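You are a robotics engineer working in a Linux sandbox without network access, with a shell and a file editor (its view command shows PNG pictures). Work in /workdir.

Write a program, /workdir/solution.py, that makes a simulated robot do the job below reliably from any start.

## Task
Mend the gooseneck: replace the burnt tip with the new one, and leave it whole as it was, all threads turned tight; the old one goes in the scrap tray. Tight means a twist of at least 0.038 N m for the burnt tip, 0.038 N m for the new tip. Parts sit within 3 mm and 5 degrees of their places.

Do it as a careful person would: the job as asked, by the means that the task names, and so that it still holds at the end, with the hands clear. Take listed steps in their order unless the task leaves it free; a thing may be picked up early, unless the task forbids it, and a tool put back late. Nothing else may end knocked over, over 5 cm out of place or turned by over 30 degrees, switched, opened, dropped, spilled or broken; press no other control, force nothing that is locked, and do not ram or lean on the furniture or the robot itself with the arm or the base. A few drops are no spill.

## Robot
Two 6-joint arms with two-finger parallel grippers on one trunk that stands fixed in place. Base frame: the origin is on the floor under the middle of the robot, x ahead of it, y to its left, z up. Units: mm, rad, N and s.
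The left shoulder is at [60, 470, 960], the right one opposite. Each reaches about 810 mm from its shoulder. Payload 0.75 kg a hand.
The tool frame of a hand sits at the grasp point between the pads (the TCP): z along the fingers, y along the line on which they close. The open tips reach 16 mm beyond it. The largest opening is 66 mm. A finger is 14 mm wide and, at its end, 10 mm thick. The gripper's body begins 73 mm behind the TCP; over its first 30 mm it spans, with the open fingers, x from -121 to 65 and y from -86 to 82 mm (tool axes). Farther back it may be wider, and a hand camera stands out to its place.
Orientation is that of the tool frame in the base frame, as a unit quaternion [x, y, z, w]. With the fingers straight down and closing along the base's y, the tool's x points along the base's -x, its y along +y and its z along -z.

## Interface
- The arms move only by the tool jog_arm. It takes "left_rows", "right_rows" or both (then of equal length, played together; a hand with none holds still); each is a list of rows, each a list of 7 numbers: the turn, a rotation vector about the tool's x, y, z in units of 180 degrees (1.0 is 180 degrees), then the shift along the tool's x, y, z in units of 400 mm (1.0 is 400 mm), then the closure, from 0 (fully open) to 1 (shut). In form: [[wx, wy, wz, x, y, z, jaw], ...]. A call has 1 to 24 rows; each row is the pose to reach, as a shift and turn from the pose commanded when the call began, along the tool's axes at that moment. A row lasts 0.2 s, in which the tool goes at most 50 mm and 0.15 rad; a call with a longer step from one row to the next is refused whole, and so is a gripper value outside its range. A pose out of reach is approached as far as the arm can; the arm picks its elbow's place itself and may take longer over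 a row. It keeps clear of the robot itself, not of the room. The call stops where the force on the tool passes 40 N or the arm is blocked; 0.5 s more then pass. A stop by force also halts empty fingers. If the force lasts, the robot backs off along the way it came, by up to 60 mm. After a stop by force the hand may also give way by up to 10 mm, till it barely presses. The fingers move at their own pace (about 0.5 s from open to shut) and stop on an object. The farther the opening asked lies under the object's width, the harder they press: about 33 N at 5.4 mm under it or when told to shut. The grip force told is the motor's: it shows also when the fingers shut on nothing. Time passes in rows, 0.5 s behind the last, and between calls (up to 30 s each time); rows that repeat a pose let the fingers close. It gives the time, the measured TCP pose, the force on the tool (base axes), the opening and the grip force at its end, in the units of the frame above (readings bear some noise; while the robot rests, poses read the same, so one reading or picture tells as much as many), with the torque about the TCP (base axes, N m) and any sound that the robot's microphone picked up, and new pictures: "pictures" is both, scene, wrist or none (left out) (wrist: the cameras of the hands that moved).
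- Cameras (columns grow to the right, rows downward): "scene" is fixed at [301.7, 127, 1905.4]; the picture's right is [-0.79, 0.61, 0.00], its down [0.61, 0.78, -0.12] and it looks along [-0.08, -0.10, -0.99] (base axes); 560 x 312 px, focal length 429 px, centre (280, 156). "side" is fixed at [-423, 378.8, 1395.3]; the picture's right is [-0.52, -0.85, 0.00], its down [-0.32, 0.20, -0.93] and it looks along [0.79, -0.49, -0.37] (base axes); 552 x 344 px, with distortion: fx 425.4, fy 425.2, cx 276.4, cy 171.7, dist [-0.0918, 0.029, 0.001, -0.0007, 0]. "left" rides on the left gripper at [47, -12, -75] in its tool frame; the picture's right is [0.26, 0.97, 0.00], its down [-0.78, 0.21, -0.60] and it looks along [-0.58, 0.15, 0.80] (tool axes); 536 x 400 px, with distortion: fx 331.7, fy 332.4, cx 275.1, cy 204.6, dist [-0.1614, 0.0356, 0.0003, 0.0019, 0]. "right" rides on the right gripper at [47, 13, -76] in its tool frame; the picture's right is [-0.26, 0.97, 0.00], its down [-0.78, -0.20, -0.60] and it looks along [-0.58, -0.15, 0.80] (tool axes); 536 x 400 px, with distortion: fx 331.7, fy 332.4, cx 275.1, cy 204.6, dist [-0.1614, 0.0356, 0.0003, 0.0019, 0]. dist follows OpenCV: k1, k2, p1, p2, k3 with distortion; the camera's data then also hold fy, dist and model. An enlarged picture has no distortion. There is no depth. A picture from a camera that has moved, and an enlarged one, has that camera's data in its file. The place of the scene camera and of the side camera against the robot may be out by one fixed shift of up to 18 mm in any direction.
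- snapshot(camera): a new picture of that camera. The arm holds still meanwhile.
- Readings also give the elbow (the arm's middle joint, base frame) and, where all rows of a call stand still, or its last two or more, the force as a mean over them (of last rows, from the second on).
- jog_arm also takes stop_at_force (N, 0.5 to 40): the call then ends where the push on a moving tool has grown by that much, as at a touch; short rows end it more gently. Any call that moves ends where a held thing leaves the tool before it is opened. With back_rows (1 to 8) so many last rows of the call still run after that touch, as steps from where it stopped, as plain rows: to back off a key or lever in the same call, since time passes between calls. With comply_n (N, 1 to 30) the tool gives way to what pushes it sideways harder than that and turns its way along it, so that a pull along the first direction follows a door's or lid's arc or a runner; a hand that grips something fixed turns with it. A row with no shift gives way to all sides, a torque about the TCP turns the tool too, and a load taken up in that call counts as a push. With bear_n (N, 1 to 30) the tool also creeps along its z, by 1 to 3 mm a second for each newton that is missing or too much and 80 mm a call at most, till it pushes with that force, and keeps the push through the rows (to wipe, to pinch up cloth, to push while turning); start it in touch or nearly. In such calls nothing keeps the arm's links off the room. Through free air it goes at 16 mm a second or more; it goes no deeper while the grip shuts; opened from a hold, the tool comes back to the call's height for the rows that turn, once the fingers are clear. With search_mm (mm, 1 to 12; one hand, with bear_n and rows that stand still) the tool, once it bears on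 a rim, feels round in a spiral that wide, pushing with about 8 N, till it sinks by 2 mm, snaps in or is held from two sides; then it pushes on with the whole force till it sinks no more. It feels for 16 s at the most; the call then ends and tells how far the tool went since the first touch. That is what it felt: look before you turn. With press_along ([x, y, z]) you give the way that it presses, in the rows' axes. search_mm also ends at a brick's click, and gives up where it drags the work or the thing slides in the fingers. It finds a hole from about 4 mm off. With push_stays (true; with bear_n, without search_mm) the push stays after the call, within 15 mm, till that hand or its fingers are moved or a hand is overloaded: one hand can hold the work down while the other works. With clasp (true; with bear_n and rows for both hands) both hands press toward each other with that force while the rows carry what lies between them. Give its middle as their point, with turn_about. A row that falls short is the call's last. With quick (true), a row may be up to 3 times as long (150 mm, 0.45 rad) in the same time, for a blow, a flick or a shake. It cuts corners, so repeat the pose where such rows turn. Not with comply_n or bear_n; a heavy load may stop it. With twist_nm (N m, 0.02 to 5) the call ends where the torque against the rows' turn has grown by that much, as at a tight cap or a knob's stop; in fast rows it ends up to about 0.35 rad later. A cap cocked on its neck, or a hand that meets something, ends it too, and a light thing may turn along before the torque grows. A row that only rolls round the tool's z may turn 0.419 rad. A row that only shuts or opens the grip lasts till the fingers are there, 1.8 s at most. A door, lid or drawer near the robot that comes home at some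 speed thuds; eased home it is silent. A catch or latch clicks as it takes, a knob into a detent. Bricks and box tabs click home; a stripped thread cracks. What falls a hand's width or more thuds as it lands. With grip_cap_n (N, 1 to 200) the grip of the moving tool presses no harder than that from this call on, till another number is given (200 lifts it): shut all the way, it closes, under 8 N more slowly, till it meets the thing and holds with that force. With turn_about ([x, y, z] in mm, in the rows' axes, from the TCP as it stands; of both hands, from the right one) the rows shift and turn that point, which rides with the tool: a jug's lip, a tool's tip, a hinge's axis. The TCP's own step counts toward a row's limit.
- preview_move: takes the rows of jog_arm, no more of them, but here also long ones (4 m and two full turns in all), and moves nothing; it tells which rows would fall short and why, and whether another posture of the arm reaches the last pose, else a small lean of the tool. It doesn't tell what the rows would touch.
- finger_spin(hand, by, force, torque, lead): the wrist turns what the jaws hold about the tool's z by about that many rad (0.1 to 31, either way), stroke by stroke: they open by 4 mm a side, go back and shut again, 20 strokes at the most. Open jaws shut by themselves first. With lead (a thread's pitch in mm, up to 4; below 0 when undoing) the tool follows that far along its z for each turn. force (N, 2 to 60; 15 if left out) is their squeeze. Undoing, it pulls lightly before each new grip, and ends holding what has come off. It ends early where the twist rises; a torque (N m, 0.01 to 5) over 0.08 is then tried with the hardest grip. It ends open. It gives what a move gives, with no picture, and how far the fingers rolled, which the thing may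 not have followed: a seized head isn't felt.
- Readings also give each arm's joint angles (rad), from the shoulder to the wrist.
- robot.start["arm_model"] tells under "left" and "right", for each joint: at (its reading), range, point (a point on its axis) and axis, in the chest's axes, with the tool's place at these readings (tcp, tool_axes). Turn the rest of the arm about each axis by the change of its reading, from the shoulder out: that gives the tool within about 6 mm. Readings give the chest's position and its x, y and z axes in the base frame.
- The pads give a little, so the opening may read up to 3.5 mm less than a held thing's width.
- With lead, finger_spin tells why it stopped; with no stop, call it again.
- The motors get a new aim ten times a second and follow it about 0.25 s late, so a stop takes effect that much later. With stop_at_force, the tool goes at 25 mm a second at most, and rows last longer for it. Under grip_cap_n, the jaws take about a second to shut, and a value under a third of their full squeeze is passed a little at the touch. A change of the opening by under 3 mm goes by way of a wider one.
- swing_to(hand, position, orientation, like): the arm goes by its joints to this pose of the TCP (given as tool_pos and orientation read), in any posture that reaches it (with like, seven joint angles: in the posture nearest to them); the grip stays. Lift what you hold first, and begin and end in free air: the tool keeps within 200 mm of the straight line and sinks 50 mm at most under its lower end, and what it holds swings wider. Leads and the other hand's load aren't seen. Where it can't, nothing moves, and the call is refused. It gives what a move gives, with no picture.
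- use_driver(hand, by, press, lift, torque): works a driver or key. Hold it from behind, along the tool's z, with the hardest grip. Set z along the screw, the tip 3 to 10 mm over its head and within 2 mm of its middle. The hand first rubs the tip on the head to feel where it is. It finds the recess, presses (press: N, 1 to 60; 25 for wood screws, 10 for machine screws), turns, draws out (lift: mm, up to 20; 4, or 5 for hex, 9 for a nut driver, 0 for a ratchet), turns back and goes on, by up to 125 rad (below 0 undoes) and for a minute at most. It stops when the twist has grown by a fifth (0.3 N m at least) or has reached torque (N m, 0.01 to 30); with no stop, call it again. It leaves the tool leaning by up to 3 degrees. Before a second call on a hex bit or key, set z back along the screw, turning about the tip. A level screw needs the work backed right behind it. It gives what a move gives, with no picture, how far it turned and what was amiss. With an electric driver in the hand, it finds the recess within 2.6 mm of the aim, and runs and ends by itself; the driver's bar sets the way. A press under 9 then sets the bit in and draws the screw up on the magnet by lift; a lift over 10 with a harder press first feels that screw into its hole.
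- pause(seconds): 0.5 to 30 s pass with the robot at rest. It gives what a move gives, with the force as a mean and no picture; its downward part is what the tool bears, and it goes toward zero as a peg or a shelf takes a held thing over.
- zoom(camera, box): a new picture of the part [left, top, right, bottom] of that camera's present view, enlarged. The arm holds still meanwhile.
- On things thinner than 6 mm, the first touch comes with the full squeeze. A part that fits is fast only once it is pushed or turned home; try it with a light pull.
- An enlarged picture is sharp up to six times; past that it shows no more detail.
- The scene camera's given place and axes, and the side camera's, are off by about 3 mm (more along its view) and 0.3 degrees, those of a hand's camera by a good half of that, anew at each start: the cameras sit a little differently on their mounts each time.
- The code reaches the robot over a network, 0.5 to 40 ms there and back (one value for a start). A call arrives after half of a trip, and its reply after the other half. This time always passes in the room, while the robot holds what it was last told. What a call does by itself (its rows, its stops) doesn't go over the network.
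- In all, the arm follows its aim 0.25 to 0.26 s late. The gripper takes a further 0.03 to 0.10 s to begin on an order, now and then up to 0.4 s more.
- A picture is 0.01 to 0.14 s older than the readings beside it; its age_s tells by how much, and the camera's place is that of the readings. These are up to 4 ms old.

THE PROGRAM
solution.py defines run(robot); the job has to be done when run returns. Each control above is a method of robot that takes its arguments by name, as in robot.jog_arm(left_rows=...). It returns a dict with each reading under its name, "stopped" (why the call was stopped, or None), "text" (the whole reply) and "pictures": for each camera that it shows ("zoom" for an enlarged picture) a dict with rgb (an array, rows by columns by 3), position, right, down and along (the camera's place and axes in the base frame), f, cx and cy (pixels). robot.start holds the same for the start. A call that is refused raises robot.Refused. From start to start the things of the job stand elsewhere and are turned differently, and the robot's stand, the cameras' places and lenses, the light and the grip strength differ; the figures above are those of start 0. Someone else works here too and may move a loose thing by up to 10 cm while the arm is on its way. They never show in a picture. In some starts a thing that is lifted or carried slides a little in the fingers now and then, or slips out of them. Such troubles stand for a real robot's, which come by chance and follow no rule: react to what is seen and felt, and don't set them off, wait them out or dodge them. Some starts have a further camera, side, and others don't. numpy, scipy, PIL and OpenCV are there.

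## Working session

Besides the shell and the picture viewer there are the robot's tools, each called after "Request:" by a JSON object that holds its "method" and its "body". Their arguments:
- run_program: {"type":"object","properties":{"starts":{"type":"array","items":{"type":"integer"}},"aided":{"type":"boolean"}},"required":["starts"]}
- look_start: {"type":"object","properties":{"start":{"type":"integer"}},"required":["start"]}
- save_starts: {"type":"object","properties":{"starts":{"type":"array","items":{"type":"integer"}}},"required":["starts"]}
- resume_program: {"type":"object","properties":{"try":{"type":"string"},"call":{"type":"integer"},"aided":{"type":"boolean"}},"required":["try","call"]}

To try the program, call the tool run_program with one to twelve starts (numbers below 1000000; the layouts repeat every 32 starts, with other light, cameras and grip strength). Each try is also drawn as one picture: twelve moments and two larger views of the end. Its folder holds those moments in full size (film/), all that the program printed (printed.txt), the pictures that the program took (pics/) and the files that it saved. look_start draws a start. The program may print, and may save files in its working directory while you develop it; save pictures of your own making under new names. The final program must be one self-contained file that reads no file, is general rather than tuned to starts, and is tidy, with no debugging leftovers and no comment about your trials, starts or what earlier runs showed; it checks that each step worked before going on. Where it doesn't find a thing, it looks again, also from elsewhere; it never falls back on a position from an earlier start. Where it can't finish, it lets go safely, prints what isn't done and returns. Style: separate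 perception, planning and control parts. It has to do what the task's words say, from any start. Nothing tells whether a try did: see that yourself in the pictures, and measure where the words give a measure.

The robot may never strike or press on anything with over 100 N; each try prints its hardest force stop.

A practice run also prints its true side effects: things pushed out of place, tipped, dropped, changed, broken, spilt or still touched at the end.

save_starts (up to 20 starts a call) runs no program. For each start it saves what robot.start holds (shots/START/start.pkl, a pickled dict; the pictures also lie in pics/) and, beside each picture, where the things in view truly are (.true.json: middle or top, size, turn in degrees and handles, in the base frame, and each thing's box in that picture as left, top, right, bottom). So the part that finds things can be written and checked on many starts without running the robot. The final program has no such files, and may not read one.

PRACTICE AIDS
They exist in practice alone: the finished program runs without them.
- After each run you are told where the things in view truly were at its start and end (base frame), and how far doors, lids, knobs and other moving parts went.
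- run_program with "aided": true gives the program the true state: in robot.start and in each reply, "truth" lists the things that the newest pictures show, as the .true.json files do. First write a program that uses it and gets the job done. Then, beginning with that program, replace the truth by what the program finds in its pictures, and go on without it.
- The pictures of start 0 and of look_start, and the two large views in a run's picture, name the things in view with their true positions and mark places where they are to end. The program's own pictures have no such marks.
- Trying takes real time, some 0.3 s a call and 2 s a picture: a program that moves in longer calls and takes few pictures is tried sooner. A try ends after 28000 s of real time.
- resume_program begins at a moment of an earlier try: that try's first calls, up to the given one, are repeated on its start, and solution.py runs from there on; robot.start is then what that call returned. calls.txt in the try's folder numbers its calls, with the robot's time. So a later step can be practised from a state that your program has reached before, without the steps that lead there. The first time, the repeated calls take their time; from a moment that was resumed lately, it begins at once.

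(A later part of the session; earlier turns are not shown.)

```bash
cd /workdir; cat src/m_hand.py src/n_scout.py
```

```text
# ======================================================================================================
# Control: one arm with its gripper and camera
# ======================================================================================================

FULL_OPENING = 66.0
PARKED = np.array([0.0, -0.33, 1.59, 0.0, 1.9, 0.0])
SAG = np.array([0.0, 0.017, 0.008, 0.0, 0.001, 0.0])               # how far a joint hangs beyond its aim
SLACK = np.array([0.0022, 0.014, 0.007, 0.002, 0.0015, 0.0035])    # how far friction lets it trail its aim


class Hand:
    """Moves one arm through its joint friction and keeps track of where its tool truly is."""

    def __init__(self, robot, side, table):
        self.robot, self.side, self.table = robot, side, table
        self.kin = Kinematics(robot.start, side)
        self.errors = np.zeros(9)      # true minus read: six joint angles, then the base's place
        self.doubt = np.diag(np.array([0.02, 0.02, 0.025, 0.015, 0.045, 0.015, 12, 12, 12]) ** 2)
        self.located = False           # the errors have been measured
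        self.adrift = True             # the pose that the robot is commanded to is not known exactly
        self.closure = 0.0
        self.held = self.hold = None   # the part in the fingers and its frame in the tool frame
        self.sounds = ""
        self.read(robot.start)
        self.looked_at, self.aim = self.reading, self.reading - SAG
        view = View(robot.start["pictures"][side])
        self.mount = find_mount(view, inverse(self.kin.forward(self.reading)) @ view.T, self.opening)

    def read(self, reply):
        self.reading = self.kin.angles(reply[self.side + "_joint angles"])
        self.opening = reply[self.side + "_gripper_width"]
        self.force = np.array(reply[self.side + "_wrist_force"])
        self.torque = np.array(reply[self.side + "_wrist_torque"])
        self.sounds += str(reply.get("heard") or "")
        return reply

    @property
    def q(self):
        return self.reading + self.errors[:6]

    @property
    def tool(self):
        return self.pose_at(self.q)

    @property
    def shoulder(self):
        return self.kin.shoulder + self.errors[6:]

    def links(self, q):
        elbow, wrist, tool = self.kin.links(q)
        return elbow + self.errors[6:], wrist + self.errors[6:], moved(tool, self.errors[6:])

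    def pose_at(self, q):
        return self.links(q)[2]

    def joints_for(self, T, roll_near=0.0):
        return self.kin.inverse(moved(T, -self.errors[6:]), roll_near)

    # ---- seeing

    def picture(self, picture, sides=(-1, 1)):
        view = View(picture, self.tool @ self.mount)
        for side in sides:
            view.hide(apply(self.tool, finger_sections(self.opening, side).reshape(-1, 3)))
        return view

    def look(self):
        """Takes a picture and, where it shows enough of the table, corrects the tool's pose by it."""
        view = self.picture(self.robot.snapshot(camera=self.side)["pictures"][self.side])
        if self.held:
            view.hide(self.held.shape.surface(self.tool @ self.hold), margin=8)
        expected = view.T
        view.aligned = self.located and align_finely(view, self.table)
        if not view.aligned:
            view.T = expected
            view.aligned = align_roughly(view, self.table) and align_finely(view, self.table)
            if self.located and np.linalg.norm(view.eye - expected[:3, 3]) > 0.4 * HOLE_PITCH:
                view.aligned = False
        if view.aligned:
            self.learn(view.T @ inverse(self.mount))
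        view.T = self.tool @ self.mount
        self.last_view = view
        return view

    def enlarge(self, point, radius, sides=(-1, 1)):
        """An enlarged picture round a point, taken from the pose of the last look."""
        view = self.last_view
        half = view.size / view.size[1] * np.clip(radius * view.scale(point), view.size[1] / 12, view.size[1] / 2)
        middle = np.clip(view.project(point), half, view.size - half)
        box = [int(value) for value in np.rint(np.r_[middle - half, middle + half])]
        return self.picture(self.robot.zoom(camera=self.side, box=box)["pictures"]["zoom"], sides)

    def learn(self, seen):
        """Kalman update of the reading errors by a measured tool pose."""
        way = self.reading - self.looked_at
        travel = np.linalg.norm(way[:3]) + 0.3 * np.linalg.norm(way[3:5])
        self.doubt += np.diag(np.r_[np.full(6, 0.002 + 0.006 * travel), np.full(3, 0.2 + travel)] ** 2)
        prior = self.errors
        for _ in range(3):
            H = np.c_[self.kin.jacobian(self.q), np.eye(6, 3)]
            miss = np.r_[seen[:3, 3] - self.tool[:3, 3], turn_of(seen[:3, :3] @ self.tool[:3, :3].T)]
            gain = self.doubt @ H.T @ np.linalg.inv(H @ self.doubt @ H.T + np.diag([0.02] * 3 + [1e-4] * 3) ** 2)
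            self.errors = prior + gain @ (miss + H @ (self.errors - prior))
        self.doubt = (np.eye(9) - gain @ H) @ self.doubt
        self.looked_at, self.located = self.reading, True

    # ---- moving

    def swing(self, aim):
        """Goes to motor aims by an absolute command, after which the commanded pose is known again."""
        T, like = self.kin.forward(aim), np.zeros(7)
        like[self.kin.JOINTS] = aim * self.kin.signs
        self.read(self.robot.swing_to(hand=self.side, position=T[:3, 3].tolist(), like=like.tolist(),
                                      orientation=Rotation.from_matrix(T[:3, :3]).as_quat().tolist()))
        self.aim, self.adrift = aim, False

    def send(self, aims):
        """Plays motor aims as rows; steps too long for a row are split."""
        steps, last = [], self.aim
        for aim in aims:
            step = inverse(self.kin.forward(last)) @ self.kin.forward(aim)
            limit = 0.14 if (aim - last)[:5].any() else 0.4
            count = int(max(np.linalg.norm(step[:3, 3]) / 44, np.linalg.norm(turn_of(step[:3, :3])) / limit,
                            abs(aim - last).max() / 0.4)) + 1
            steps += list(np.linspace(last, aim, count + 1)[1:])
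            last = aim
        for batch in np.array_split(steps, -(-len(steps) // 24)):
            start = inverse(self.kin.forward(self.aim))
            rows = [[*(turn_of(T[:3, :3]) / np.pi).tolist(), *(T[:3, 3] / 400).tolist(), self.closure]
                    for T in (start @ self.kin.forward(aim) for aim in batch)]
            stopped = self.read(self.robot.jog_arm(**{self.side + "_rows": rows})).get("stopped")
            self.aim = batch[-1]
            if stopped or abs(self.reading - self.aim).max() > 0.2:
                self.aim, self.adrift = self.reading - SAG, True
                raise Mishap(f"the {self.side} arm was stopped: {stopped or 'it fell short'}")
            if self.held and self.opening < self.held.shape.width / 2:
                raise Mishap(f"the {self.held.name} slipped out of the fingers")

    def follow(self, path, rest=True, extra=np.zeros((2, 6))):
        """Leads the joints along a path, aiming ahead of each by its friction and an extra for either way.

        With rest, the aims then go back to where they no longer push.
        """
        anchor, heading, aims = self.q, np.zeros(6), []
        for q in path:
            moving = abs(q - anchor) > 0.0008
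            heading, anchor = np.where(moving, np.sign(q - anchor), heading), np.where(moving, q, anchor)
            lead = heading * SLACK + (heading > 0) * extra[0] + (heading < 0) * extra[1]
            aims.append(q - self.errors[:6] - SAG + lead)
        self.send(aims + ([aims[-1], aims[-1], aims[-1] - lead] if rest else []))
        return heading

    def slide(self, goal, pace=20.0, **options):
        """Moves the tool in a straight line, pace mm a row."""
        start, q, path = self.tool, self.q, []
        spin, shift = turn_of(goal[:3, :3] @ start[:3, :3].T), goal[:3, 3] - start[:3, 3]
        count = int(max(np.linalg.norm(shift) / pace, np.linalg.norm(spin) / 0.1)) + 1
        for share in np.linspace(0, 1, count + 1)[1:]:
            q = self.joints_for(pose(turn(spin * share) @ start[:3, :3], start[:3, 3] + shift * share), q[5])
            path.append(q)
        return self.follow(path, **options)

    def settle(self, goal, sideways=0.6, height=1.0, tries=6):
        """Corrects the tool's place until it is within the tolerances; gives what is left."""
        extra = np.zeros((2, 6))
        for _ in range(tries):
            miss = self.tool[:3, 3] - goal[:3, 3]
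            if np.hypot(*miss[:2]) < sideways and abs(miss[2]) < height:
                break
            heading = self.slide(goal, pace=6.0, extra=extra)
            behind = np.clip(self.joints_for(goal, self.q[5]) - self.q, -0.008, 0.008)
            extra += 0.7 * behind * np.array([heading > 0, heading < 0])
        return self.tool[:3, 3] - goal[:3, 3]

    def roll(self, angle):
        """Turns only the last joint, and gives how far it stays behind."""
        self.send([np.r_[self.aim[:5], angle]])
        return angle - self.reading[5]

    def grip(self, opening):
        self.closure = float(np.clip(1 - opening / FULL_OPENING, 0, 1))
        self.send([self.aim])

    def release(self, opening):
        """Opens the fingers; the held part rests where it was held."""
        part, self.held = self.held, None
        if part:
            part.frame, part.resting = self.tool @ self.hold, True
        self.grip(opening)

    def wait(self, seconds):
        self.read(self.robot.pause(seconds=seconds))
# ======================================================================================================
# Control: going to look
# ======================================================================================================

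AHEAD = np.array([500.0, 0.0, 860.0])      # roughly the middle of the work top


class Scout:
    """Moves the cameras about and keeps the model of the room up to date."""

    def __init__(self, robot):
        self.robot = robot
        self.scene = View(robot.start["pictures"]["scene"])
        self.table = find_table(self.scene, AHEAD)
        self.hands = [Hand(robot, side, self.table) for side in ("left", "right")]
        self.scene_shift = np.zeros(3)
        self.room = None

    def travel(self, hand, joints):
        load = hand.held and hand.held.shape.surface(hand.hold, step=8.0)
        hand.follow(Planner(hand, self.room).route(joints, load) if self.room else [joints])

    def park(self):
        for hand in self.hands:
            if hand.located and abs(hand.reading - PARKED).max() > 0.1:
                self.travel(hand, PARKED + hand.errors[:6])
            if hand.adrift or abs(hand.reading - PARKED).max() > 0.1:
                hand.swing(PARKED - SAG)

    def overview(self):
        """The scene camera's picture at twice its size, with the arms out of the way."""
        self.park()
        width, height = (int(size) // 2 for size in self.scene.size)
        tiles = [[self.robot.zoom(camera="scene", box=[x, y, x + width, y + height])["pictures"]["zoom"]
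                  for x in (0, width)] for y in (0, height)]
        view = View({**tiles[0][0], "rgb": np.vstack([np.hstack([tile["rgb"] for tile in row]) for row in tiles])})
        view.T = moved(view.T, self.scene_shift)
        return view

    def sweep(self, hand, target):
        """Views from a safe height toward a target and to both sides of it."""
        heading = np.arctan2(*(target - hand.shoulder)[1::-1])
        for turned, out in ((0, 330), (-0.45, 330), (0.45, 330), (-0.2, 430), (0.25, 430)):
            place = np.r_[(hand.shoulder + out * level(heading + turned))[:2], self.table.z + 260]
            self.travel(hand, hand.joints_for(pose(about(2, heading + turned) @ about(1, np.pi), place)))
            view = hand.look()
            if view.aligned:
                yield view

    def take_over(self, hand):
        """Parks the other hand; a hand's first look settles which hole is which by the gooseneck's plate."""
        if any(abs(other.reading - PARKED).max() > 0.1 for other in self.hands if other is not hand):
            self.park()
        if hand.located:
            return
        for view in self.sweep(hand, self.room.gooseneck[:3, 3]):
            seen = find_gooseneck(view, self.table, self.room.gooseneck[:3, 3], 80)
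            if seen is not None:
                jump = self.table.nearest_hole(self.table.at([0, 0]) + self.room.gooseneck[:3, 3] - seen[:3, 3])
                hand.errors[6:] += jump - self.table.at([0, 0])
                return
        raise Trouble(f"the {hand.side} camera does not make out the table")

    def nearest_hand(self, point):
        return min(self.hands, key=lambda hand: np.linalg.norm((point - hand.shoulder)[:2]) - 150 * hand.located)

    def survey(self, nozzle, burnt_tip, new_tip):
        """Builds the model of the room and gives the hand that is to do the job."""
        overview = self.overview()
        views = chain([overview], *(self.sweep(hand, AHEAD) for hand in self.hands))
        frame = next((T for T in (find_gooseneck(view, self.table, AHEAD, 450) for view in views) if T is not None), None)
        if frame is None:
            raise Trouble("the gooseneck is nowhere to be seen")
        near = frame[:3, 3]
        self.room = room = Room(self.table, frame, find_bare_squares(overview, self.table, near),
                                find_clutter(overview, self.table, near), [nozzle, burnt_tip, new_tip])
        nozzle.frame, nozzle.resting = room.on_axis(NOZZLE_SEAT), True
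        hand = self.nearest_hand(near)
        self.take_over(hand)
        if not self.find_on_neck(hand, nozzle, reach=12):
            raise Trouble("the nozzle is not seen on the gooseneck")
        self.scene_shift = nozzle.frame[:3, 3] - NOZZLE_SEAT * UP - near
        overview.T, room.gooseneck = moved(overview.T, self.scene_shift), moved(frame, self.scene_shift)
        room.clutter = [(moved(T, self.scene_shift), size) for T, size in room.clutter]
        nozzle.frame = room.on_axis(NOZZLE_SEAT)
        burnt_tip.frame, burnt_tip.resting = room.on_axis(TIP_SEAT), True
        self.find_tray(overview)
        self.find(new_tip, overview)
        return hand

    def searching_views(self, near, overview=None):
        """The overview, then views from the hands all round a place."""
        yield overview or self.overview()
        hand, eyes = self.nearest_hand(near), []
        self.take_over(hand)
        for _ in range(3):
            if self.go_and_look(hand, near[None] + 25 * UP, eyes):
                yield hand.last_view
        for hand in sorted(self.hands, key=lambda other: other is not hand):
            self.take_over(hand)
            yield from self.sweep(hand, self.room.gooseneck[:3, 3])

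    def find_tray(self, overview=None):
        near = self.room.gooseneck[:3, 3]
        for view in self.searching_views(near, overview):
            self.room.tray = find_tray(view, self.table, near, 500)
            if self.room.tray is not None:
                return
        raise Trouble("the scrap tray is nowhere to be seen")

    def check_tray(self, view):
        """Follows the tray if this view shows it somewhere else. Tells whether it shows it."""
        seen = None if self.room.tray is None else find_tray(view, self.table, self.room.tray[:3, 3], 130)
        if seen is not None and np.linalg.norm(seen[:3, 3] - self.room.tray[:3, 3]) > 14:
            self.room.tray = seen
        return seen is not None

    def go_and_look(self, hand, points, eyes, *ignored):
        """Looks at points from another side than the eyes before. Tells whether the view can be used."""
        joints = Planner(hand, self.room).view(points, eyes, self.room.obstacles(*ignored))
        if joints is None:
            return False
        self.travel(hand, joints)
        eyes.append(hand.look().eye)
        return hand.last_view.aligned

    def close_views(self, hand, part, points):
        """Pairs of enlarged views of the points where a part may be."""
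        eyes, views = [], []
        for _ in range(4):
            if self.go_and_look(hand, points, eyes, part):
                views.append(hand.enlarge(points.mean(0), 0.55 * part.shape.length + 12))
                if len(views) > 1:
                    yield views[-2:]

    def find_on_neck(self, hand, part, reach=3):
        """Measures a part that sits on the gooseneck, at any depth. Tells whether it is there."""
        seat = self.room.on_axis(part.seat)
        points = apply(seat, grid(0, 0, np.linspace(0.5, 1.2, 4) * part.shape.length))
        shifts = grid(spread(reach, 1.5), spread(reach, 1.5), np.arange(-3, 0.4 * part.shape.length, 1.5))
        for views in islice(self.close_views(hand, part, points), 2):
            finder = RoundFinder(views, part.shape, part.colour)
            frame, share = finder.fit(finder.search([seat], shifts, 0.7)[0][1], np.eye(3), [3, 3, 3, 0.03, 0.03, 0.01])
            if share > 0.45:
                part.frame, part.resting = frame, True
                return True
        return False

    def find(self, part, overview=None):
        """Searches for a part whose place is not known."""
        room, refuted = self.room, []
        if part.resting:
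            return
        near = room.gooseneck[:3, 3] if part.frame is None else np.r_[part.middle[:2], self.table.z]
        if part.frame is not None and room.on_neck(part) and self.find_on_neck(self.nearest_hand(near), part):
            return

        def possible(point):
            others = [other.middle for other in room.parts if other.resting] + refuted
            return room.on_table(point) and all(np.linalg.norm((point - other)[:2]) > 10 for other in others)

        for view in self.searching_views(near, overview):
            finder = RoundFinder([view], part.shape, part.colour)
            for middle in finder.candidates(self.table, near, 400, possible)[:2]:
                if possible(middle) and self.measure(part, middle):
                    return
                refuted.append(middle)
        raise Trouble(f"the {part.name} is nowhere to be seen")

    def measure(self, part, middle):
        """Measures a part that may rest near a point. Tells whether it is there."""
        hand = self.nearest_hand(middle)
        self.take_over(hand)
        points = np.r_[middle[:2], self.table.z + 13] + part.shape.length / 4 * np.r_[np.eye(3), -np.eye(2, 3)]
        points = points[self.room.obstacles(part).distance(points) > 3]
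        for views in islice(self.close_views(hand, part, points), 2) if len(points) else ():
            self.check_tray(hand.last_view)
            frame = RoundFinder(views, part.shape, part.colour).measure(middle, self.table)
            if frame is not None:
                part.frame, part.resting = self.room.bedded(part, frame), True
                return True
        return False

    def confirm(self, hand, part):
        """Measures a part again from the hand that hovers over it. Tells whether it is still there."""
        hand.look()
        finder = RoundFinder([hand.enlarge(part.middle, 0.55 * part.shape.length + 6)], part.shape, part.colour)
        standing = lean_of(part.frame) < 0.5
        frames = [part.frame @ swivel for swivel in ([np.eye(4)] if standing else finder.swivels(part.frame, UP, 0.2))]
        frame = finder.search(frames, grid(spread(7, 1), spread(7, 1)), 0.5)[0][1]
        frame, share = finder.fit(frame, np.eye(3), [3, 3, 0.15, 0.005, 0.005, 0.1])
        part.resting = share > 0.4
        if part.resting:
            part.frame = frame
        return part.resting

    def check_hold(self, hand):
        """Corrects the tool's pose by the table and measures how the held part sits in the fingers."""
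        hand.look()
        part, tool = hand.held, hand.tool
        view = hand.enlarge(part.shape.middle(tool @ hand.hold), 0.5 * part.shape.length + 4, [np.sign(hand.mount[1, 3])])
        finder = RoundFinder([view], part.shape, part.colour)
        frame, shifts = tool @ hand.hold, grid(spread(5, 1), 0, spread(9, 1)) @ tool[:3, :3].T
        frames = [frame @ swivel for swivel in finder.swivels(frame, tool[:3, 1], 0.35)]
        fits = [finder.fit(start, tool[:3, :3], [3, 0.2, 3, 0.01, 0.1, 0.01])
                for start in [frame] + [found for _, found in finder.search(frames, shifts, 0.5)[:2]]]
        frame, share = max(fits, key=lambda fit: fit[1])
        if share > 0.4:
            hand.hold = inverse(tool) @ frame
```

```bash
cd /workdir; cat src/j_room.py src/l_plan.py src/k_kin.py
```

```text
# ======================================================================================================
# Planning: what stands in the room
# ======================================================================================================

CLUTTER_HEIGHT = 45.0


@dataclass(eq=False)
class Part:
    """A loose or fitted round part, and the frame in which it was last known to be."""
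    name: str
    shape: Shape
    colour: Callable
    seat: float                        # height of its foot when fitted
    grip_height: float
    frame: np.ndarray = None
    resting: bool = False              # still in that frame: neither held nor lost

    @property
    def middle(self):
        return self.shape.middle(self.frame)

    def axis_points(self):
        return apply(self.frame, grid(0, 0, np.linspace(0.1, 1, 6) * self.shape.length))


def solid(frame, low, high, rounding=0.0):
    """A box between two corners in a frame, grown by a radius."""
    low, high = np.array(low, float), np.array(high, float)
    return frame @ pose(position=(low + high) / 2), (high - low) / 2, rounding


def rod(frame, start, end, radius):
    length = np.linalg.norm(np.subtract(end, start))
    return solid(frame @ axis_frame(start, np.subtract(end, start)), (0, 0, 0), (0, 0, length), radius)


def gooseneck_solids(frame):
    plate, bolt, clamp = ((-72, -35, 0), (30, 119, 8)), ((-9, -9, 8), (9, 9, 17)), ((-23, 70, 8), (23, 114, 52))
    flange, holder = ((-31, -130, 0), (-1, -66, 3)), ((-31, -113, 0), (-1, -83, 15))
    neck, nut = ((0, 0, 78), (0, 58, 40), 9), ((0, 52, 42), (0, 68, 33), 20)
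    collar, diffuser = ((0, 0, 80), (0, 0, 84), 11.5), ((0, 0, 92), (0, 0, 118), 8.3)
    return ([solid(frame, *box) for box in (plate, bolt, clamp, flange, holder)]
            + [rod(frame, *line) for line in (neck, nut, collar, diffuser)])


def tray_solids(frame):
    x, y = TRAY_SIZE / 2 - 2
    walls = [((-x, -y), (x, -y)), ((-x, y), (x, y)), ((-x, -y), (-x, y)), ((x, -y), (x, y))]
    return ([solid(frame, (*low, 0), (*high, TRAY_HEIGHT - 2), 3.0) for low, high in walls]
            + [solid(frame, (-x, -y, 0), (x, y, TRAY_FLOOR))])


class Obstacles:
    """Distances to the table and to the solids on it."""

    def __init__(self, table, solids):
        self.table = table
        frames, self.halves, self.roundings = (np.array(column) for column in zip(*solids))
        self.axes = frames[:, :3, :3].transpose(1, 0, 2).reshape(3, -1)
        self.offsets = np.einsum("si,sij->sj", frames[:, :3, 3], frames[:, :3, :3])

    def to_solids(self, points):
        beyond = abs((points @ self.axes).reshape(len(points), len(self.halves), 3) - self.offsets) - self.halves
        outside = np.maximum(beyond, 0)
        return (np.sqrt(np.einsum("nsi,nsi->ns", outside, outside)) - self.roundings).min(1)

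    def distance(self, points):
        return np.minimum(self.to_solids(points), points[:, 2] - self.table.z)

    def ground(self, point):
        """Height of what lies under a point."""
        line = point - np.arange(0, point[2] - self.table.z + 1, 0.25)[:, None] * UP
        return line[np.argmax(self.distance(line) <= 0.1), 2]

    def blocks(self, eye, points):
        """The share of the points that are hidden from the eye."""
        sight = points[:, None] + unit(eye - points)[:, None] * np.arange(4.0, 200.0, 4.0)[:, None]
        return (self.to_solids(sight.reshape(-1, 3)).reshape(len(points), -1).min(1) < 1.5).mean()


@dataclass
class Room:
    table: Table
    gooseneck: np.ndarray
    bare_squares: np.ndarray
    clutter: list
    parts: list
    tray: np.ndarray = None

    def on_axis(self, height):
        """An upright frame on the axis of nozzle and tip."""
        return moved(self.gooseneck, height * UP)

    def on_neck(self, part):
        return np.linalg.norm((part.middle - self.gooseneck[:3, 3])[:2]) < 12 and part.middle[2] > self.table.z + 90

    def on_table(self, point):
        """Near bare parts of the table, and not inside the clutter or the gooseneck's clamp."""
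        near = np.linalg.norm((self.bare_squares - point)[:, :2], axis=1).min(initial=np.inf) < 3 * HOLE_PITCH
        return near and self.obstacles(*self.parts).to_solids(np.r_[point[:2], self.table.z + 30][None])[0] > 0

    def bedded(self, part, frame):
        """A measured frame made to agree with what the part stands or lies on."""
        if lean_of(frame) < 0.08:
            frame = pose(turn(np.cross(frame[:3, 2], UP)) @ frame[:3, :3], frame[:3, 3])
        gap = part.shape.surface(frame, 2.0)[:, 2].min() - self.obstacles(*self.parts).ground(part.shape.middle(frame))
        return moved(frame, -gap * UP) if abs(gap) < 2.5 else frame

    def in_tray(self, part):
        x, y, z = apply(inverse(self.tray), part.middle)
        return abs(x) < TRAY_SIZE[0] / 2 - 5 and abs(y) < TRAY_SIZE[1] / 2 - 5 and z < TRAY_HEIGHT + 5

    def obstacles(self, *ignored):
        solids = gooseneck_solids(self.gooseneck) + ([] if self.tray is None else tray_solids(self.tray))
        solids += [solid(frame, (*-size / 2, 0), (*size / 2, CLUTTER_HEIGHT), 4.0) for frame, size in self.clutter]
        for part in self.parts:
            if part.resting and part not in ignored:
                radius = part.shape.width / 2
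                solids.append(rod(part.frame, (0, 0, radius / 2), (0, 0, part.shape.length - 0.8 * radius), radius))
        return Obstacles(self.table, solids)

    def free_spots(self, part):
        """Bare places on the table, with a cost that grows where they are cramped, lonely or far from the job."""
        spots = self.bare_squares
        room = self.obstacles(part).to_solids(spots + 3 * UP)
        neighbours = (np.linalg.norm(spots[:, None] - spots, axis=-1) < 1.5 * HOLE_PITCH).sum(1)
        way = np.linalg.norm(spots - self.gooseneck[:3, 3], axis=1)
        costs = np.maximum(55 - room, 0) / 40 + (9 - neighbours) * 0.04 + way / 400
        return [(costs[k] - costs.min(), spots[k]) for k in np.argsort(costs) if room[k] > 28][:10]
# ======================================================================================================
# Planning: views, grasps, places and routes
# ======================================================================================================

PAD = np.array([0.0, 0.0, 6.0])        # middle of the pads in the tool frame
PLAY = 16.0                            # how much wider than a part the fingers open
ROLL = 2.85                            # the wrist's roll to either side


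@lru_cache
def hand_points(opening):
    """Points on a hand's surface in the tool frame, and the gap that each must keep."""
    points = []
    for back in (0, 4, 9, 15, 22, 30, 39, 49, 61, 74, 88):
        x = np.linspace(min(-7.0, -1.3 - 0.41 * back), 7.5 + 0.2 * back, 3 + back // 25)
        y = opening / 2 + np.linspace(0, max(10.0, 1.4 + 0.484 * back), 2 + back // 25)
        points += [grid(x, side * y, 16.0 - back) for side in (-1, 1)]
    for low, high in (((-32, -86, -110), (32, 86, -73)), ((0, -35, -110), (65, 35, -73)),
                      ((-121, -28, -135), (0, 28, -85))):
        block = grid(*(np.linspace(a, b, int((b - a) / 13) + 2) for a, b in zip(low, high)))
        points.append(block[((block == low) | (block == high)).any(1)])
    points = np.concatenate(points)
    return points, np.interp(16.0 - points[:, 2], (0, 15, 60, 89), (0.3, 1.5, 4.0, 5.0))


@dataclass
class Stop:
    """A pose for the tool, and the pose above it from which it is reached."""
    cost: float
    tool: np.ndarray
    hover: np.ndarray
    joints: np.ndarray                 # at the hover pose


def cheapest(options, build):
    """The cheapest Stop built from (least cost, ...) options, or None."""
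    best = None
    for cost, *option in sorted(options, key=lambda option: option[0]):
        if best and cost >= best.cost:
            break
        stop = build(*option)
        if stop and (not best or cost + stop.cost < best.cost):
            best = replace(stop, cost=cost + stop.cost)
    return best


class Planner:
    """Plans for one hand among the present obstacles."""

    def __init__(self, hand, room, *ignored):
        self.hand, self.room, self.obstacles = hand, room, room.obstacles(*ignored)

    def clearance(self, q, opening, load=None):
        """The least gap to spare round arm and hand, and round the points of a load in the tool frame."""
        elbow, wrist, tool = self.hand.links(q)
        points, gaps = hand_points(round(opening))
        if load is not None:
            points, gaps = np.r_[points, load], np.r_[gaps, np.zeros(len(load))]
        arm = np.r_[np.linspace(elbow, wrist, 16), np.linspace(wrist, apply(tool, [0, 0, -125]), 5)]
        points, gaps = np.r_[apply(tool, points), arm], np.r_[gaps, np.full(len(arm), 46.0)]
        low = points[:, 2] - gaps < self.room.table.z + 190
        return (self.obstacles.distance(points[low]) - gaps[low]).min(initial=30.0)

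    def stop(self, tool, rise, opening):
        """A Stop if the tool can come straight down to this pose."""
        hand = self.hand
        joints = hand.joints_for(moved(tool, rise * UP))
        path = [hand.joints_for(tool, joints[5]), hand.joints_for(moved(tool, rise / 2 * UP), joints[5]), joints]
        if not all(map(hand.kin.comfortable, path)) or self.clearance(path[0], opening) < 0:
            return None
        gaps = [self.clearance(q, opening) for q in (hand.joints_for(moved(tool, 6 * UP), joints[5]), *path[1:])]
        if min(gaps) < 0:
            return None
        strain = max(0.7 - hand.kin.bend(joints), 0) + 0.03 * abs(joints[5]) + 0.1 * abs(joints[3])
        return Stop(strain + 0.12 * max(5 - min(gaps), 0), tool, moved(tool, rise * UP), joints)

    def place(self, part, hold, frames, keep_turn=False):
        """The best Stop that brings the held part to one of the (cost, frame) options, turned about its axis."""
        options = []
        for cost, frame in frames:
            tools = frame @ SPINS @ inverse(hold)
            lean = np.arccos(np.clip(-tools[:, 2, 2], -1, 1))
            costs = cost + 0.5 * lean + keep_turn * abs(SPIN_ANGLES)
            options += list(zip(costs[lean < 1.1], tools[lean < 1.1]))
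        return cheapest(options, lambda tool: self.stop(tool, part.shape.length + 10, part.shape.width + PLAY))

    def grasp(self, part, use, keep_turn=False):
        """The best Stop for a grasp from which use(hold) finds a way on."""
        frame, options, onward = part.frame if lean_of(part.frame) < 0.1 else axis_frame(part.frame[:3, 3], part.frame[:3, 2]), [], {}
        ground, at = self.obstacles.ground(part.middle), apply(frame, part.grip_height * UP)
        ends = grid([-7, 7.5], (part.shape.width + PLAY) / 2 * np.array([-1, 1]), 16)
        for tilt in range(-140, 141, 5):
            for k, spin in enumerate(SPINS[:, :3, :3]):
                R = frame[:3, :3] @ spin @ about(1, np.pi + np.radians(tilt))
                if R[2, 2] < -0.5 and abs(R[2, 1]) < 0.15:
                    lowest = apply(pose(R, at - R @ PAD), ends)[:, 2].min()
                    tool = pose(R, at - R @ PAD + max(ground + 0.6 - lowest, 0) * UP)
                    options.append((np.arccos(min(-R[2, 2], 1)), (tilt, k * keep_turn), tool))

        def build(kind, tool):
            stop = onward.get(kind, True) and self.stop(tool, part.shape.length + 10, part.shape.width + PLAY)
            if stop and kind not in onward:
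                onward[kind] = use(inverse(tool) @ part.frame)
            if not stop or not onward[kind]:
                return None
            hidden = self.obstacles.blocks((stop.hover @ self.hand.mount)[:3, 3], part.axis_points())
            return replace(stop, cost=stop.cost + onward[kind].cost + hidden)

        return cheapest(options, build)

    def upright(self, position, most_lean):
        """A tool pose pointing down, leaning outward no more than the reach needs; None beyond most_lean degrees."""
        outward = about(2, np.arctan2(*(position - self.hand.shoulder)[1::-1]))
        tools = (pose(outward @ about(1, np.pi - np.radians(lean)), position) for lean in np.arange(0, most_lean, 0.5))
        return next((T for T in tools if self.hand.kin.bend(self.hand.joints_for(T)) > 0.33), None)

    def on_axis(self, height, most_lean, rolled=0.0):
        """A Stop with the tool at a height on the gooseneck's axis and the wrist rolled by an angle."""
        position, roll = self.room.on_axis(height)[:3, 3], pose(about(2, rolled + self.hand.errors[5]))
        above, hover = self.upright(position + 12 * UP, most_lean), self.upright(position + 42 * UP, 20)
        if above is None or hover is None:
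            raise Trouble("the gooseneck is out of reach")
        return Stop(0.0, moved(above, -12 * UP) @ roll, hover @ roll, self.hand.joints_for(hover @ roll, rolled))

    def way_up(self):
        """A tool pose straight above the present one that is clear of everything, as far as the arm reaches."""
        hand = self.hand
        load = hand.held and hand.held.shape.surface(hand.hold, step=8.0)
        for rise in range(0, 110, 10):
            tool = moved(hand.tool, rise * UP)
            q = hand.joints_for(tool, hand.q[5])
            if self.clearance(q, hand.opening, load) > 15 or hand.kin.bend(q) < 0.15:
                break
        return tool

    def view(self, points, others, screens):
        """Joint angles for a clear look at the points, from another side than the given eyes."""
        hand, target, options = self.hand, points.mean(0), []
        for azimuth, lean, distance in grid(np.radians(range(0, 360, 20)), [-0.15, 0.1, 0.35], [210, 270, 340, 420]):
            R = about(2, azimuth) @ about(1, np.pi - lean)
            along = R @ hand.mount[:3, 2]
            alike = max((along @ unit(target - eye) for eye in others), default=0.0)
            tool = pose(R, target - distance * along - R @ hand.mount[:3, 3])
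            options.append((distance / 400 + abs(lean) * 0.3 + 4 * max(alike - 0.65, 0), tool))

        def build(tool):
            q = hand.joints_for(tool)
            if not hand.kin.comfortable(q) or self.clearance(q, FULL_OPENING) < 25:
                return None
            hidden = screens.blocks((tool @ hand.mount)[:3, 3], points)
            return Stop(3 * hidden + 0.1 * abs(q - hand.q).max(), tool, tool, q)

        best = cheapest(options, build)
        return best and best.joints

    def route(self, goal, load):
        """Joint angles along a way to the goal that lifts the hand as far as the obstacles ask."""
        hand = self.hand

        def raised(q):
            ways = [q]
            for rise in (50, 110, 170):
                higher = hand.joints_for(moved(hand.pose_at(q), rise * UP), q[5])
                ways.append(higher if hand.kin.comfortable(higher) else ways[-1] - [0, 0.12, 0, 0, 0, 0])
            return ways

        opening = hand.opening
        wanted = min(15.0, self.clearance(hand.q, opening, load) - 2, self.clearance(goal, opening, load) - 2)
        outs, ins, tried = raised(hand.q), raised(goal), []
        for out, into in sorted(np.ndindex(4, 4), key=sum):
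            corners = outs[:out + 1] + ins[into::-1]
            path = np.concatenate([np.linspace(a, b, int((abs(b - a) / STRIDE).max()) + 2)[1:]
                                   for a, b in zip(corners, corners[1:])])
            between = np.concatenate([np.linspace(a, b, 4)[1:] for a, b in zip([hand.q, *path], path)])
            tried.append((min(self.clearance(q, opening, load) for q in between), path))
            if tried[-1][0] >= wanted:
                break
        gap, path = max(tried, key=lambda option: option[0])
        if gap < min(wanted, 0):
            raise Trouble("there is no clear way for the arm")
        return list(path)


STRIDE = np.array([0.065, 0.065, 0.08, 0.1, 0.1, 0.12])
SPIN_ANGLES = np.radians(np.arange(-180, 180, 15))
SPINS = np.array([pose(R) for R in about(2, SPIN_ANGLES)])
# ======================================================================================================
# Planning: the arms' kinematics
# ======================================================================================================

class Kinematics:
    """Closed-form kinematics of one arm: waist, shoulder, elbow and a roll-pitch-roll wrist."""

    JOINTS = [0, 1, 3, 4, 5, 6]

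    def __init__(self, start, side):
        model = start["arm_model"][side]
        mirror = np.sign(model["axis"][0][2])
        self.signs = np.array([mirror, 1, 1, mirror, 1, mirror])
        points, at = np.array(model["point"]), self.angles(model["at"])
        upper, fore = points[3] - points[1], points[5] - points[3]
        self.shoulder = np.array(start["chest position"]) + points[1] @ np.array(start["chest axes"])
        self.upper, self.fore = np.linalg.norm(upper), np.linalg.norm(fore)
        self.hand = np.linalg.norm(np.array(model["tcp"]) - points[5])
        self.straight = np.arctan2(upper @ level(at[0]), upper[2]) - at[1]
        self.limits = np.sort(np.array(model["range"])[self.JOINTS] * self.signs[:, None])

    def angles(self, reading):
        """The six angles of a joint reading, counted the same way round on both arms."""
        return np.array(reading)[self.JOINTS] * self.signs

    def links(self, q):
        """Elbow, wrist and tool pose at the joint angles q."""
        waist = about(2, q[0])
        fore = waist @ about(1, q[1] + q[2])
        elbow = self.shoulder + self.upper * (waist @ about(1, q[1] + self.straight))[:, 2]
        wrist = elbow + self.fore * fore[:, 2]
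        tool = fore @ about(2, q[3]) @ about(1, q[4]) @ about(2, q[5])
        return elbow, wrist, pose(tool, wrist + self.hand * tool[:, 2])

    def forward(self, q):
        return self.links(q)[2]

    def jacobian(self, q):
        here = self.forward(q)
        steps = [self.forward(q + step) for step in 1e-5 * np.eye(6)]
        return np.array([np.r_[T[:3, 3] - here[:3, 3], turn_of(T[:3, :3] @ here[:3, :3].T)] for T in steps]).T / 1e-5

    def inverse(self, T, roll_near=0.0):
        """Joint angles with the elbow up; the arm is straight where the pose is too far."""
        x, y, z = T[:3, 3] - self.hand * T[:3, 2] - self.shoulder
        out = np.hypot(x, y)
        cosine = (out ** 2 + z ** 2 - self.upper ** 2 - self.fore ** 2) / (2 * self.upper * self.fore)
        bend = np.arccos(np.clip(cosine, -1, 1))
        slope = np.arctan2(out, z) - np.arctan2(self.fore * np.sin(bend), self.upper + self.fore * np.cos(bend))
        waist = np.arctan2(y, x)
        R = (about(2, waist) @ about(1, slope + bend)).T @ T[:3, :3]
        roll = roll_near + (np.arctan2(R[2, 1], -R[2, 0]) - roll_near + np.pi) % (2 * np.pi) - np.pi
        return np.array([waist, slope - self.straight, bend + self.straight,
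                         np.arctan2(R[1, 2], R[0, 2]), np.arccos(np.clip(R[2, 2], -1, 1)), roll])

    def bend(self, q):
        return q[2] - self.straight

    def comfortable(self, q):
        """Clear of the joints' ends, of the straight elbow and of the straight wrist."""
        inside = (q > self.limits[:, 0] + 0.08).all() and (q < self.limits[:, 1] - 0.08).all()
        return inside and self.bend(q) > 0.3 and q[4] > 0.3 and abs(q[3]) < 1.6
```

```bash
cd /workdir; sed -n '120,200p' runs/019_start5/trace.txt | cut -c1-220; ls runs/019_start5 | grep -v '^f0' | head -80
```

```text
244 348.4 neck new tip True 0.73 [  0.   -0.  117.9] ax[ 0.1  0.1 57.3]
244 348.4 == put_nozzle_on real 336
244 348.4 pick right nozzle [124.4 -25.3  -0.1] ax[ 0.   0.  57.3] lean -0 cost 0.0 [ 0.7  0.7  0.9  0.   1.6 -0.1]
247 354.3 look r True (np.int64(257), 318) [-1.6  3.8 -0.7] z106
248 354.3 confirm True 0.89 [0.2 0.2 0.6]
250 357.1 look r True (np.int64(78), 117) [-0.7  0.1 -0.1] z42
256 365.2 settle 6 [-0.1 -0.3  0.1] F [-0.9 -1.   0.2]
257 366.1 shut nozzle 22.7 hold [-0.4  0.  36.1] [  0.1  -0.  -57.3]
260 372.8 look r True (np.int64(320), 496) [ 1.2 -0.6  0.9] z201
261 372.8 hold q 0.92 [-0.2 -0.1 37.7] [ -0.6  -0.1 -57.3] foot [  1.8  -1.8 163.6]
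263 376.1 settle 2 [ 0.9  0.1 -2.3] F [2.9 4.3 0.1]
266 378.3 hold q 0.87 [-2.  -1.1 37.7] [  1.    0.9 -57.3] foot [  2.5   0.7 132.3]
267 380.1 settle 1 [ 0.3 -0.3 -1.5] F [-1.2 -1.2 -2.6]
269 382.2 look r True (np.int64(249), 348) [ 0.4 -0.7 -0.1] z148
270 382.2 hold q 0.85 [-0.2 -0.1 37.7] [ -0.7  -0.1 -57.3] foot [ -0.8  -0.9 109.9]
271 384.1 settle 1 [ 0.2 -0.1 -2.3] F [2.3 3.6 0.1]
274 387.7 !! snap None
275 389.0 push [ 0.9 -0.8 -0.9] [-0.3  0.1  1.6] snap
276 389.9 release [ 1.1 -0.4 91.4] ax[-0.4 -0.6 57.3] F [1.5 2.5 2.1]
280 394.9 look r True (np.int64(386), 531) [0.4 0.5 0.4] z214
281 397.3 settle 1 [ 0.5 -0.3 -1.7] F [-1.3 -1.2 -2.5]
287 404.8 push [0.7 0.  0.1] [1.7 2.5 5.1] 
290 408.7 look r True (np.int64(286), 586) [0.2 0.2 0.7] z251
293 413.2 look r True (np.int64(272), 652) [-0.7 -0.4 -0.3] z232
297 421.8 look r True (np.int64(385), 651) [-0.1  0.6 -1.2] z229
298 421.8 neck nozzle False 0.0 [ 1.1 -0.4 91.4] ax[-0.4 -0.6 57.3]
298 421.8 PRINT   the nozzle is not seen on the gooseneck
307 431.7 neck nozzle True 0.91 [ 0.3 -0.2 92.3] ax[ 0.2  0.1 57.3]
311 438.2 settle 1 [ 0.7  0.  -0.4] F [ 0.4 -0.1 -0.6]
317 445.3 push [ 0.3 -0.   0. ] [ 0.5 -0.2  1.5] 
320 449.2 look r True (np.int64(284), 595) [0.7 0.1 0.3] z251
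327 462.5 look r True (np.int64(386), 656) [-0.7  0.  -0.5] z230
328 462.5 neck nozzle False 0.0 [ 0.3 -0.2 92.3] ax[ 0.2  0.1 57.3]
328 462.5 PRINT   the nozzle is not seen on the gooseneck
333 468.7 look r True (np.int64(328), 611) [-0.4  0.6 -0.4] z229
337 472.8 neck nozzle True 0.92 [ 0.3 -0.3 92.3] ax[ 0.4  0.4 57.3]
340 476.5 look r True (np.int64(398), 538) [0.6 0.2 0.5] z215
341 479.0 settle 1 [ 0.5 -0.3 -0.4] F [-0.8 -1.7 -1.9]
347 486.1 push [ 0.9 -0.7 -0.2] [-0.9 -1.6 -0.9] 
353 494.6 look r True (np.int64(276), 654) [-0.4 -0.1  0.7] z232
357 503.2 look r True (np.int64(384), 656) [-1.   0.1 -1.4] z229
358 503.2 neck nozzle False 0.0 [ 0.3 -0.3 92.3] ax[ 0.4  0.4 57.3]
358 503.2 PRINT   the nozzle is not seen on the gooseneck
366 513.2 look r True (np.int64(321), 664) [ 0.2  1.2 -0.3] z235
367 513.2 neck nozzle True 0.89 [ 0.3 -0.3 92.4] ax[ 0.6  0.6 57.3]
370 517.0 look r True (np.int64(391), 532) [ 0.3 -0.9  0.5] z214
372 520.9 settle 2 [ 0.7 -0.5  1.8] F [2.4 2.5 1.3]
378 528.0 push [ 0.6 -0.9  0.5] [0.7 1.4 1.2] 
381 532.0 look r True (np.int64(288), 596) [ 0.3  1.4 -0.4] z250
384 536.5 look r True (np.int64(267), 650) [ 0.7 -0.9  1.9] z234
388 545.3 look r True (np.int64(379), 656) [-1.5  0.  -1.8] z229
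389 545.3 neck nozzle False 0.0 [ 0.3 -0.3 92.4] ax[ 0.6  0.6 57.3]
389 545.3 PRINT   the nozzle is not seen on the gooseneck
397 555.3 look r True (np.int64(321), 666) [ 0.6  0.8 -0. ] z234
398 555.3 neck nozzle True 0.89 [ 0.3 -0.3 92.4] ax[ 0.6  0.7 57.3]
401 559.1 look r True (np.int64(386), 532) [ 0.5 -0.1  0.6] z214
402 561.6 settle 1 [ 0.6  0.1 -1.2] F [0.9 2.7 0.2]
408 568.8 push [ 0.5 -0.1 -0.2] [-0.2  0.5 -0.6] 
414 577.4 look r True (np.int64(269), 647) [ 0.4 -0.5  0.7] z231
418 586.1 look r True (np.int64(380), 654) [-1.8  0.2 -0.7] z230
419 586.1 neck nozzle False 0.0 [ 0.3 -0.3 92.4] ax[ 0.6  0.7 57.3]
419 586.1 PRINT   the nozzle is not seen on the gooseneck
424 592.3 look r True (np.int64(345), 642) [ 0.4 -0.7 -0.4] z231
427 596.3 look r True (np.int64(322), 665) [0.4 1.1 0.1] z235
428 596.3 neck nozzle True 0.9 [ 0.3 -0.4 92.4] ax[ 0.6  0.6 57.3]
431 600.0 look r True (np.int64(388), 538) [0.9 0.2 0.5] z214
433 603.8 settle 2 [ 0.6  0.  -0.3] F [2.1 3.2 0.6]
439 611.0 push [-0.1 -0.2 -0.1] [4.2 5.1 6.6] 
445 619.6 look r True (np.int64(272), 658) [ 0.8 -0.1  0.1] z234
449 628.3 look r True (np.int64(378), 656) [-2.1  0.  -0.2] z231
450 628.3 neck nozzle False 0.03 [ 0.3 -0.4 92.4] ax[ 0.6  0.6 57.3]
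450 628.3 PRINT   the nozzle is not seen on the gooseneck
453 633.0 PRINT Stopped, since it went wrong again and again. Not done: putting the nozzle on.
453 633.0 real 636 cpu 48
calls.txt
f107_conf0.jpg
f120_hold0.jpg
f124_hold0.jpg
f133_hold0.jpg
f136_hold0.jpg
f148_meas0.jpg
f148_meas1.jpg
f153_conf0.jpg
f167_hold0.jpg
f170_hold0.jpg
f244_neck0.jpg
f244_neck1.jpg
f248_conf0.jpg
f261_hold0.jpg
f266_hold0.jpg
f270_hold0.jpg
f298_neck0.jpg
f298_neck1.jpg
f307_neck0.jpg
f307_neck1.jpg
f328_neck0.jpg
f328_neck1.jpg
f337_neck0.jpg
f337_neck1.jpg
f358_neck0.jpg
f358_neck1.jpg
f367_neck0.jpg
f367_neck1.jpg
f389_neck0.jpg
f389_neck1.jpg
f398_neck0.jpg
f398_neck1.jpg
f419_neck0.jpg
f419_neck1.jpg
f428_neck0.jpg
f428_neck1.jpg
f450_neck0.jpg
f450_neck1.jpg
film
film.png
log.pkl
pics
printed.txt
solution.py
trace.txt
```

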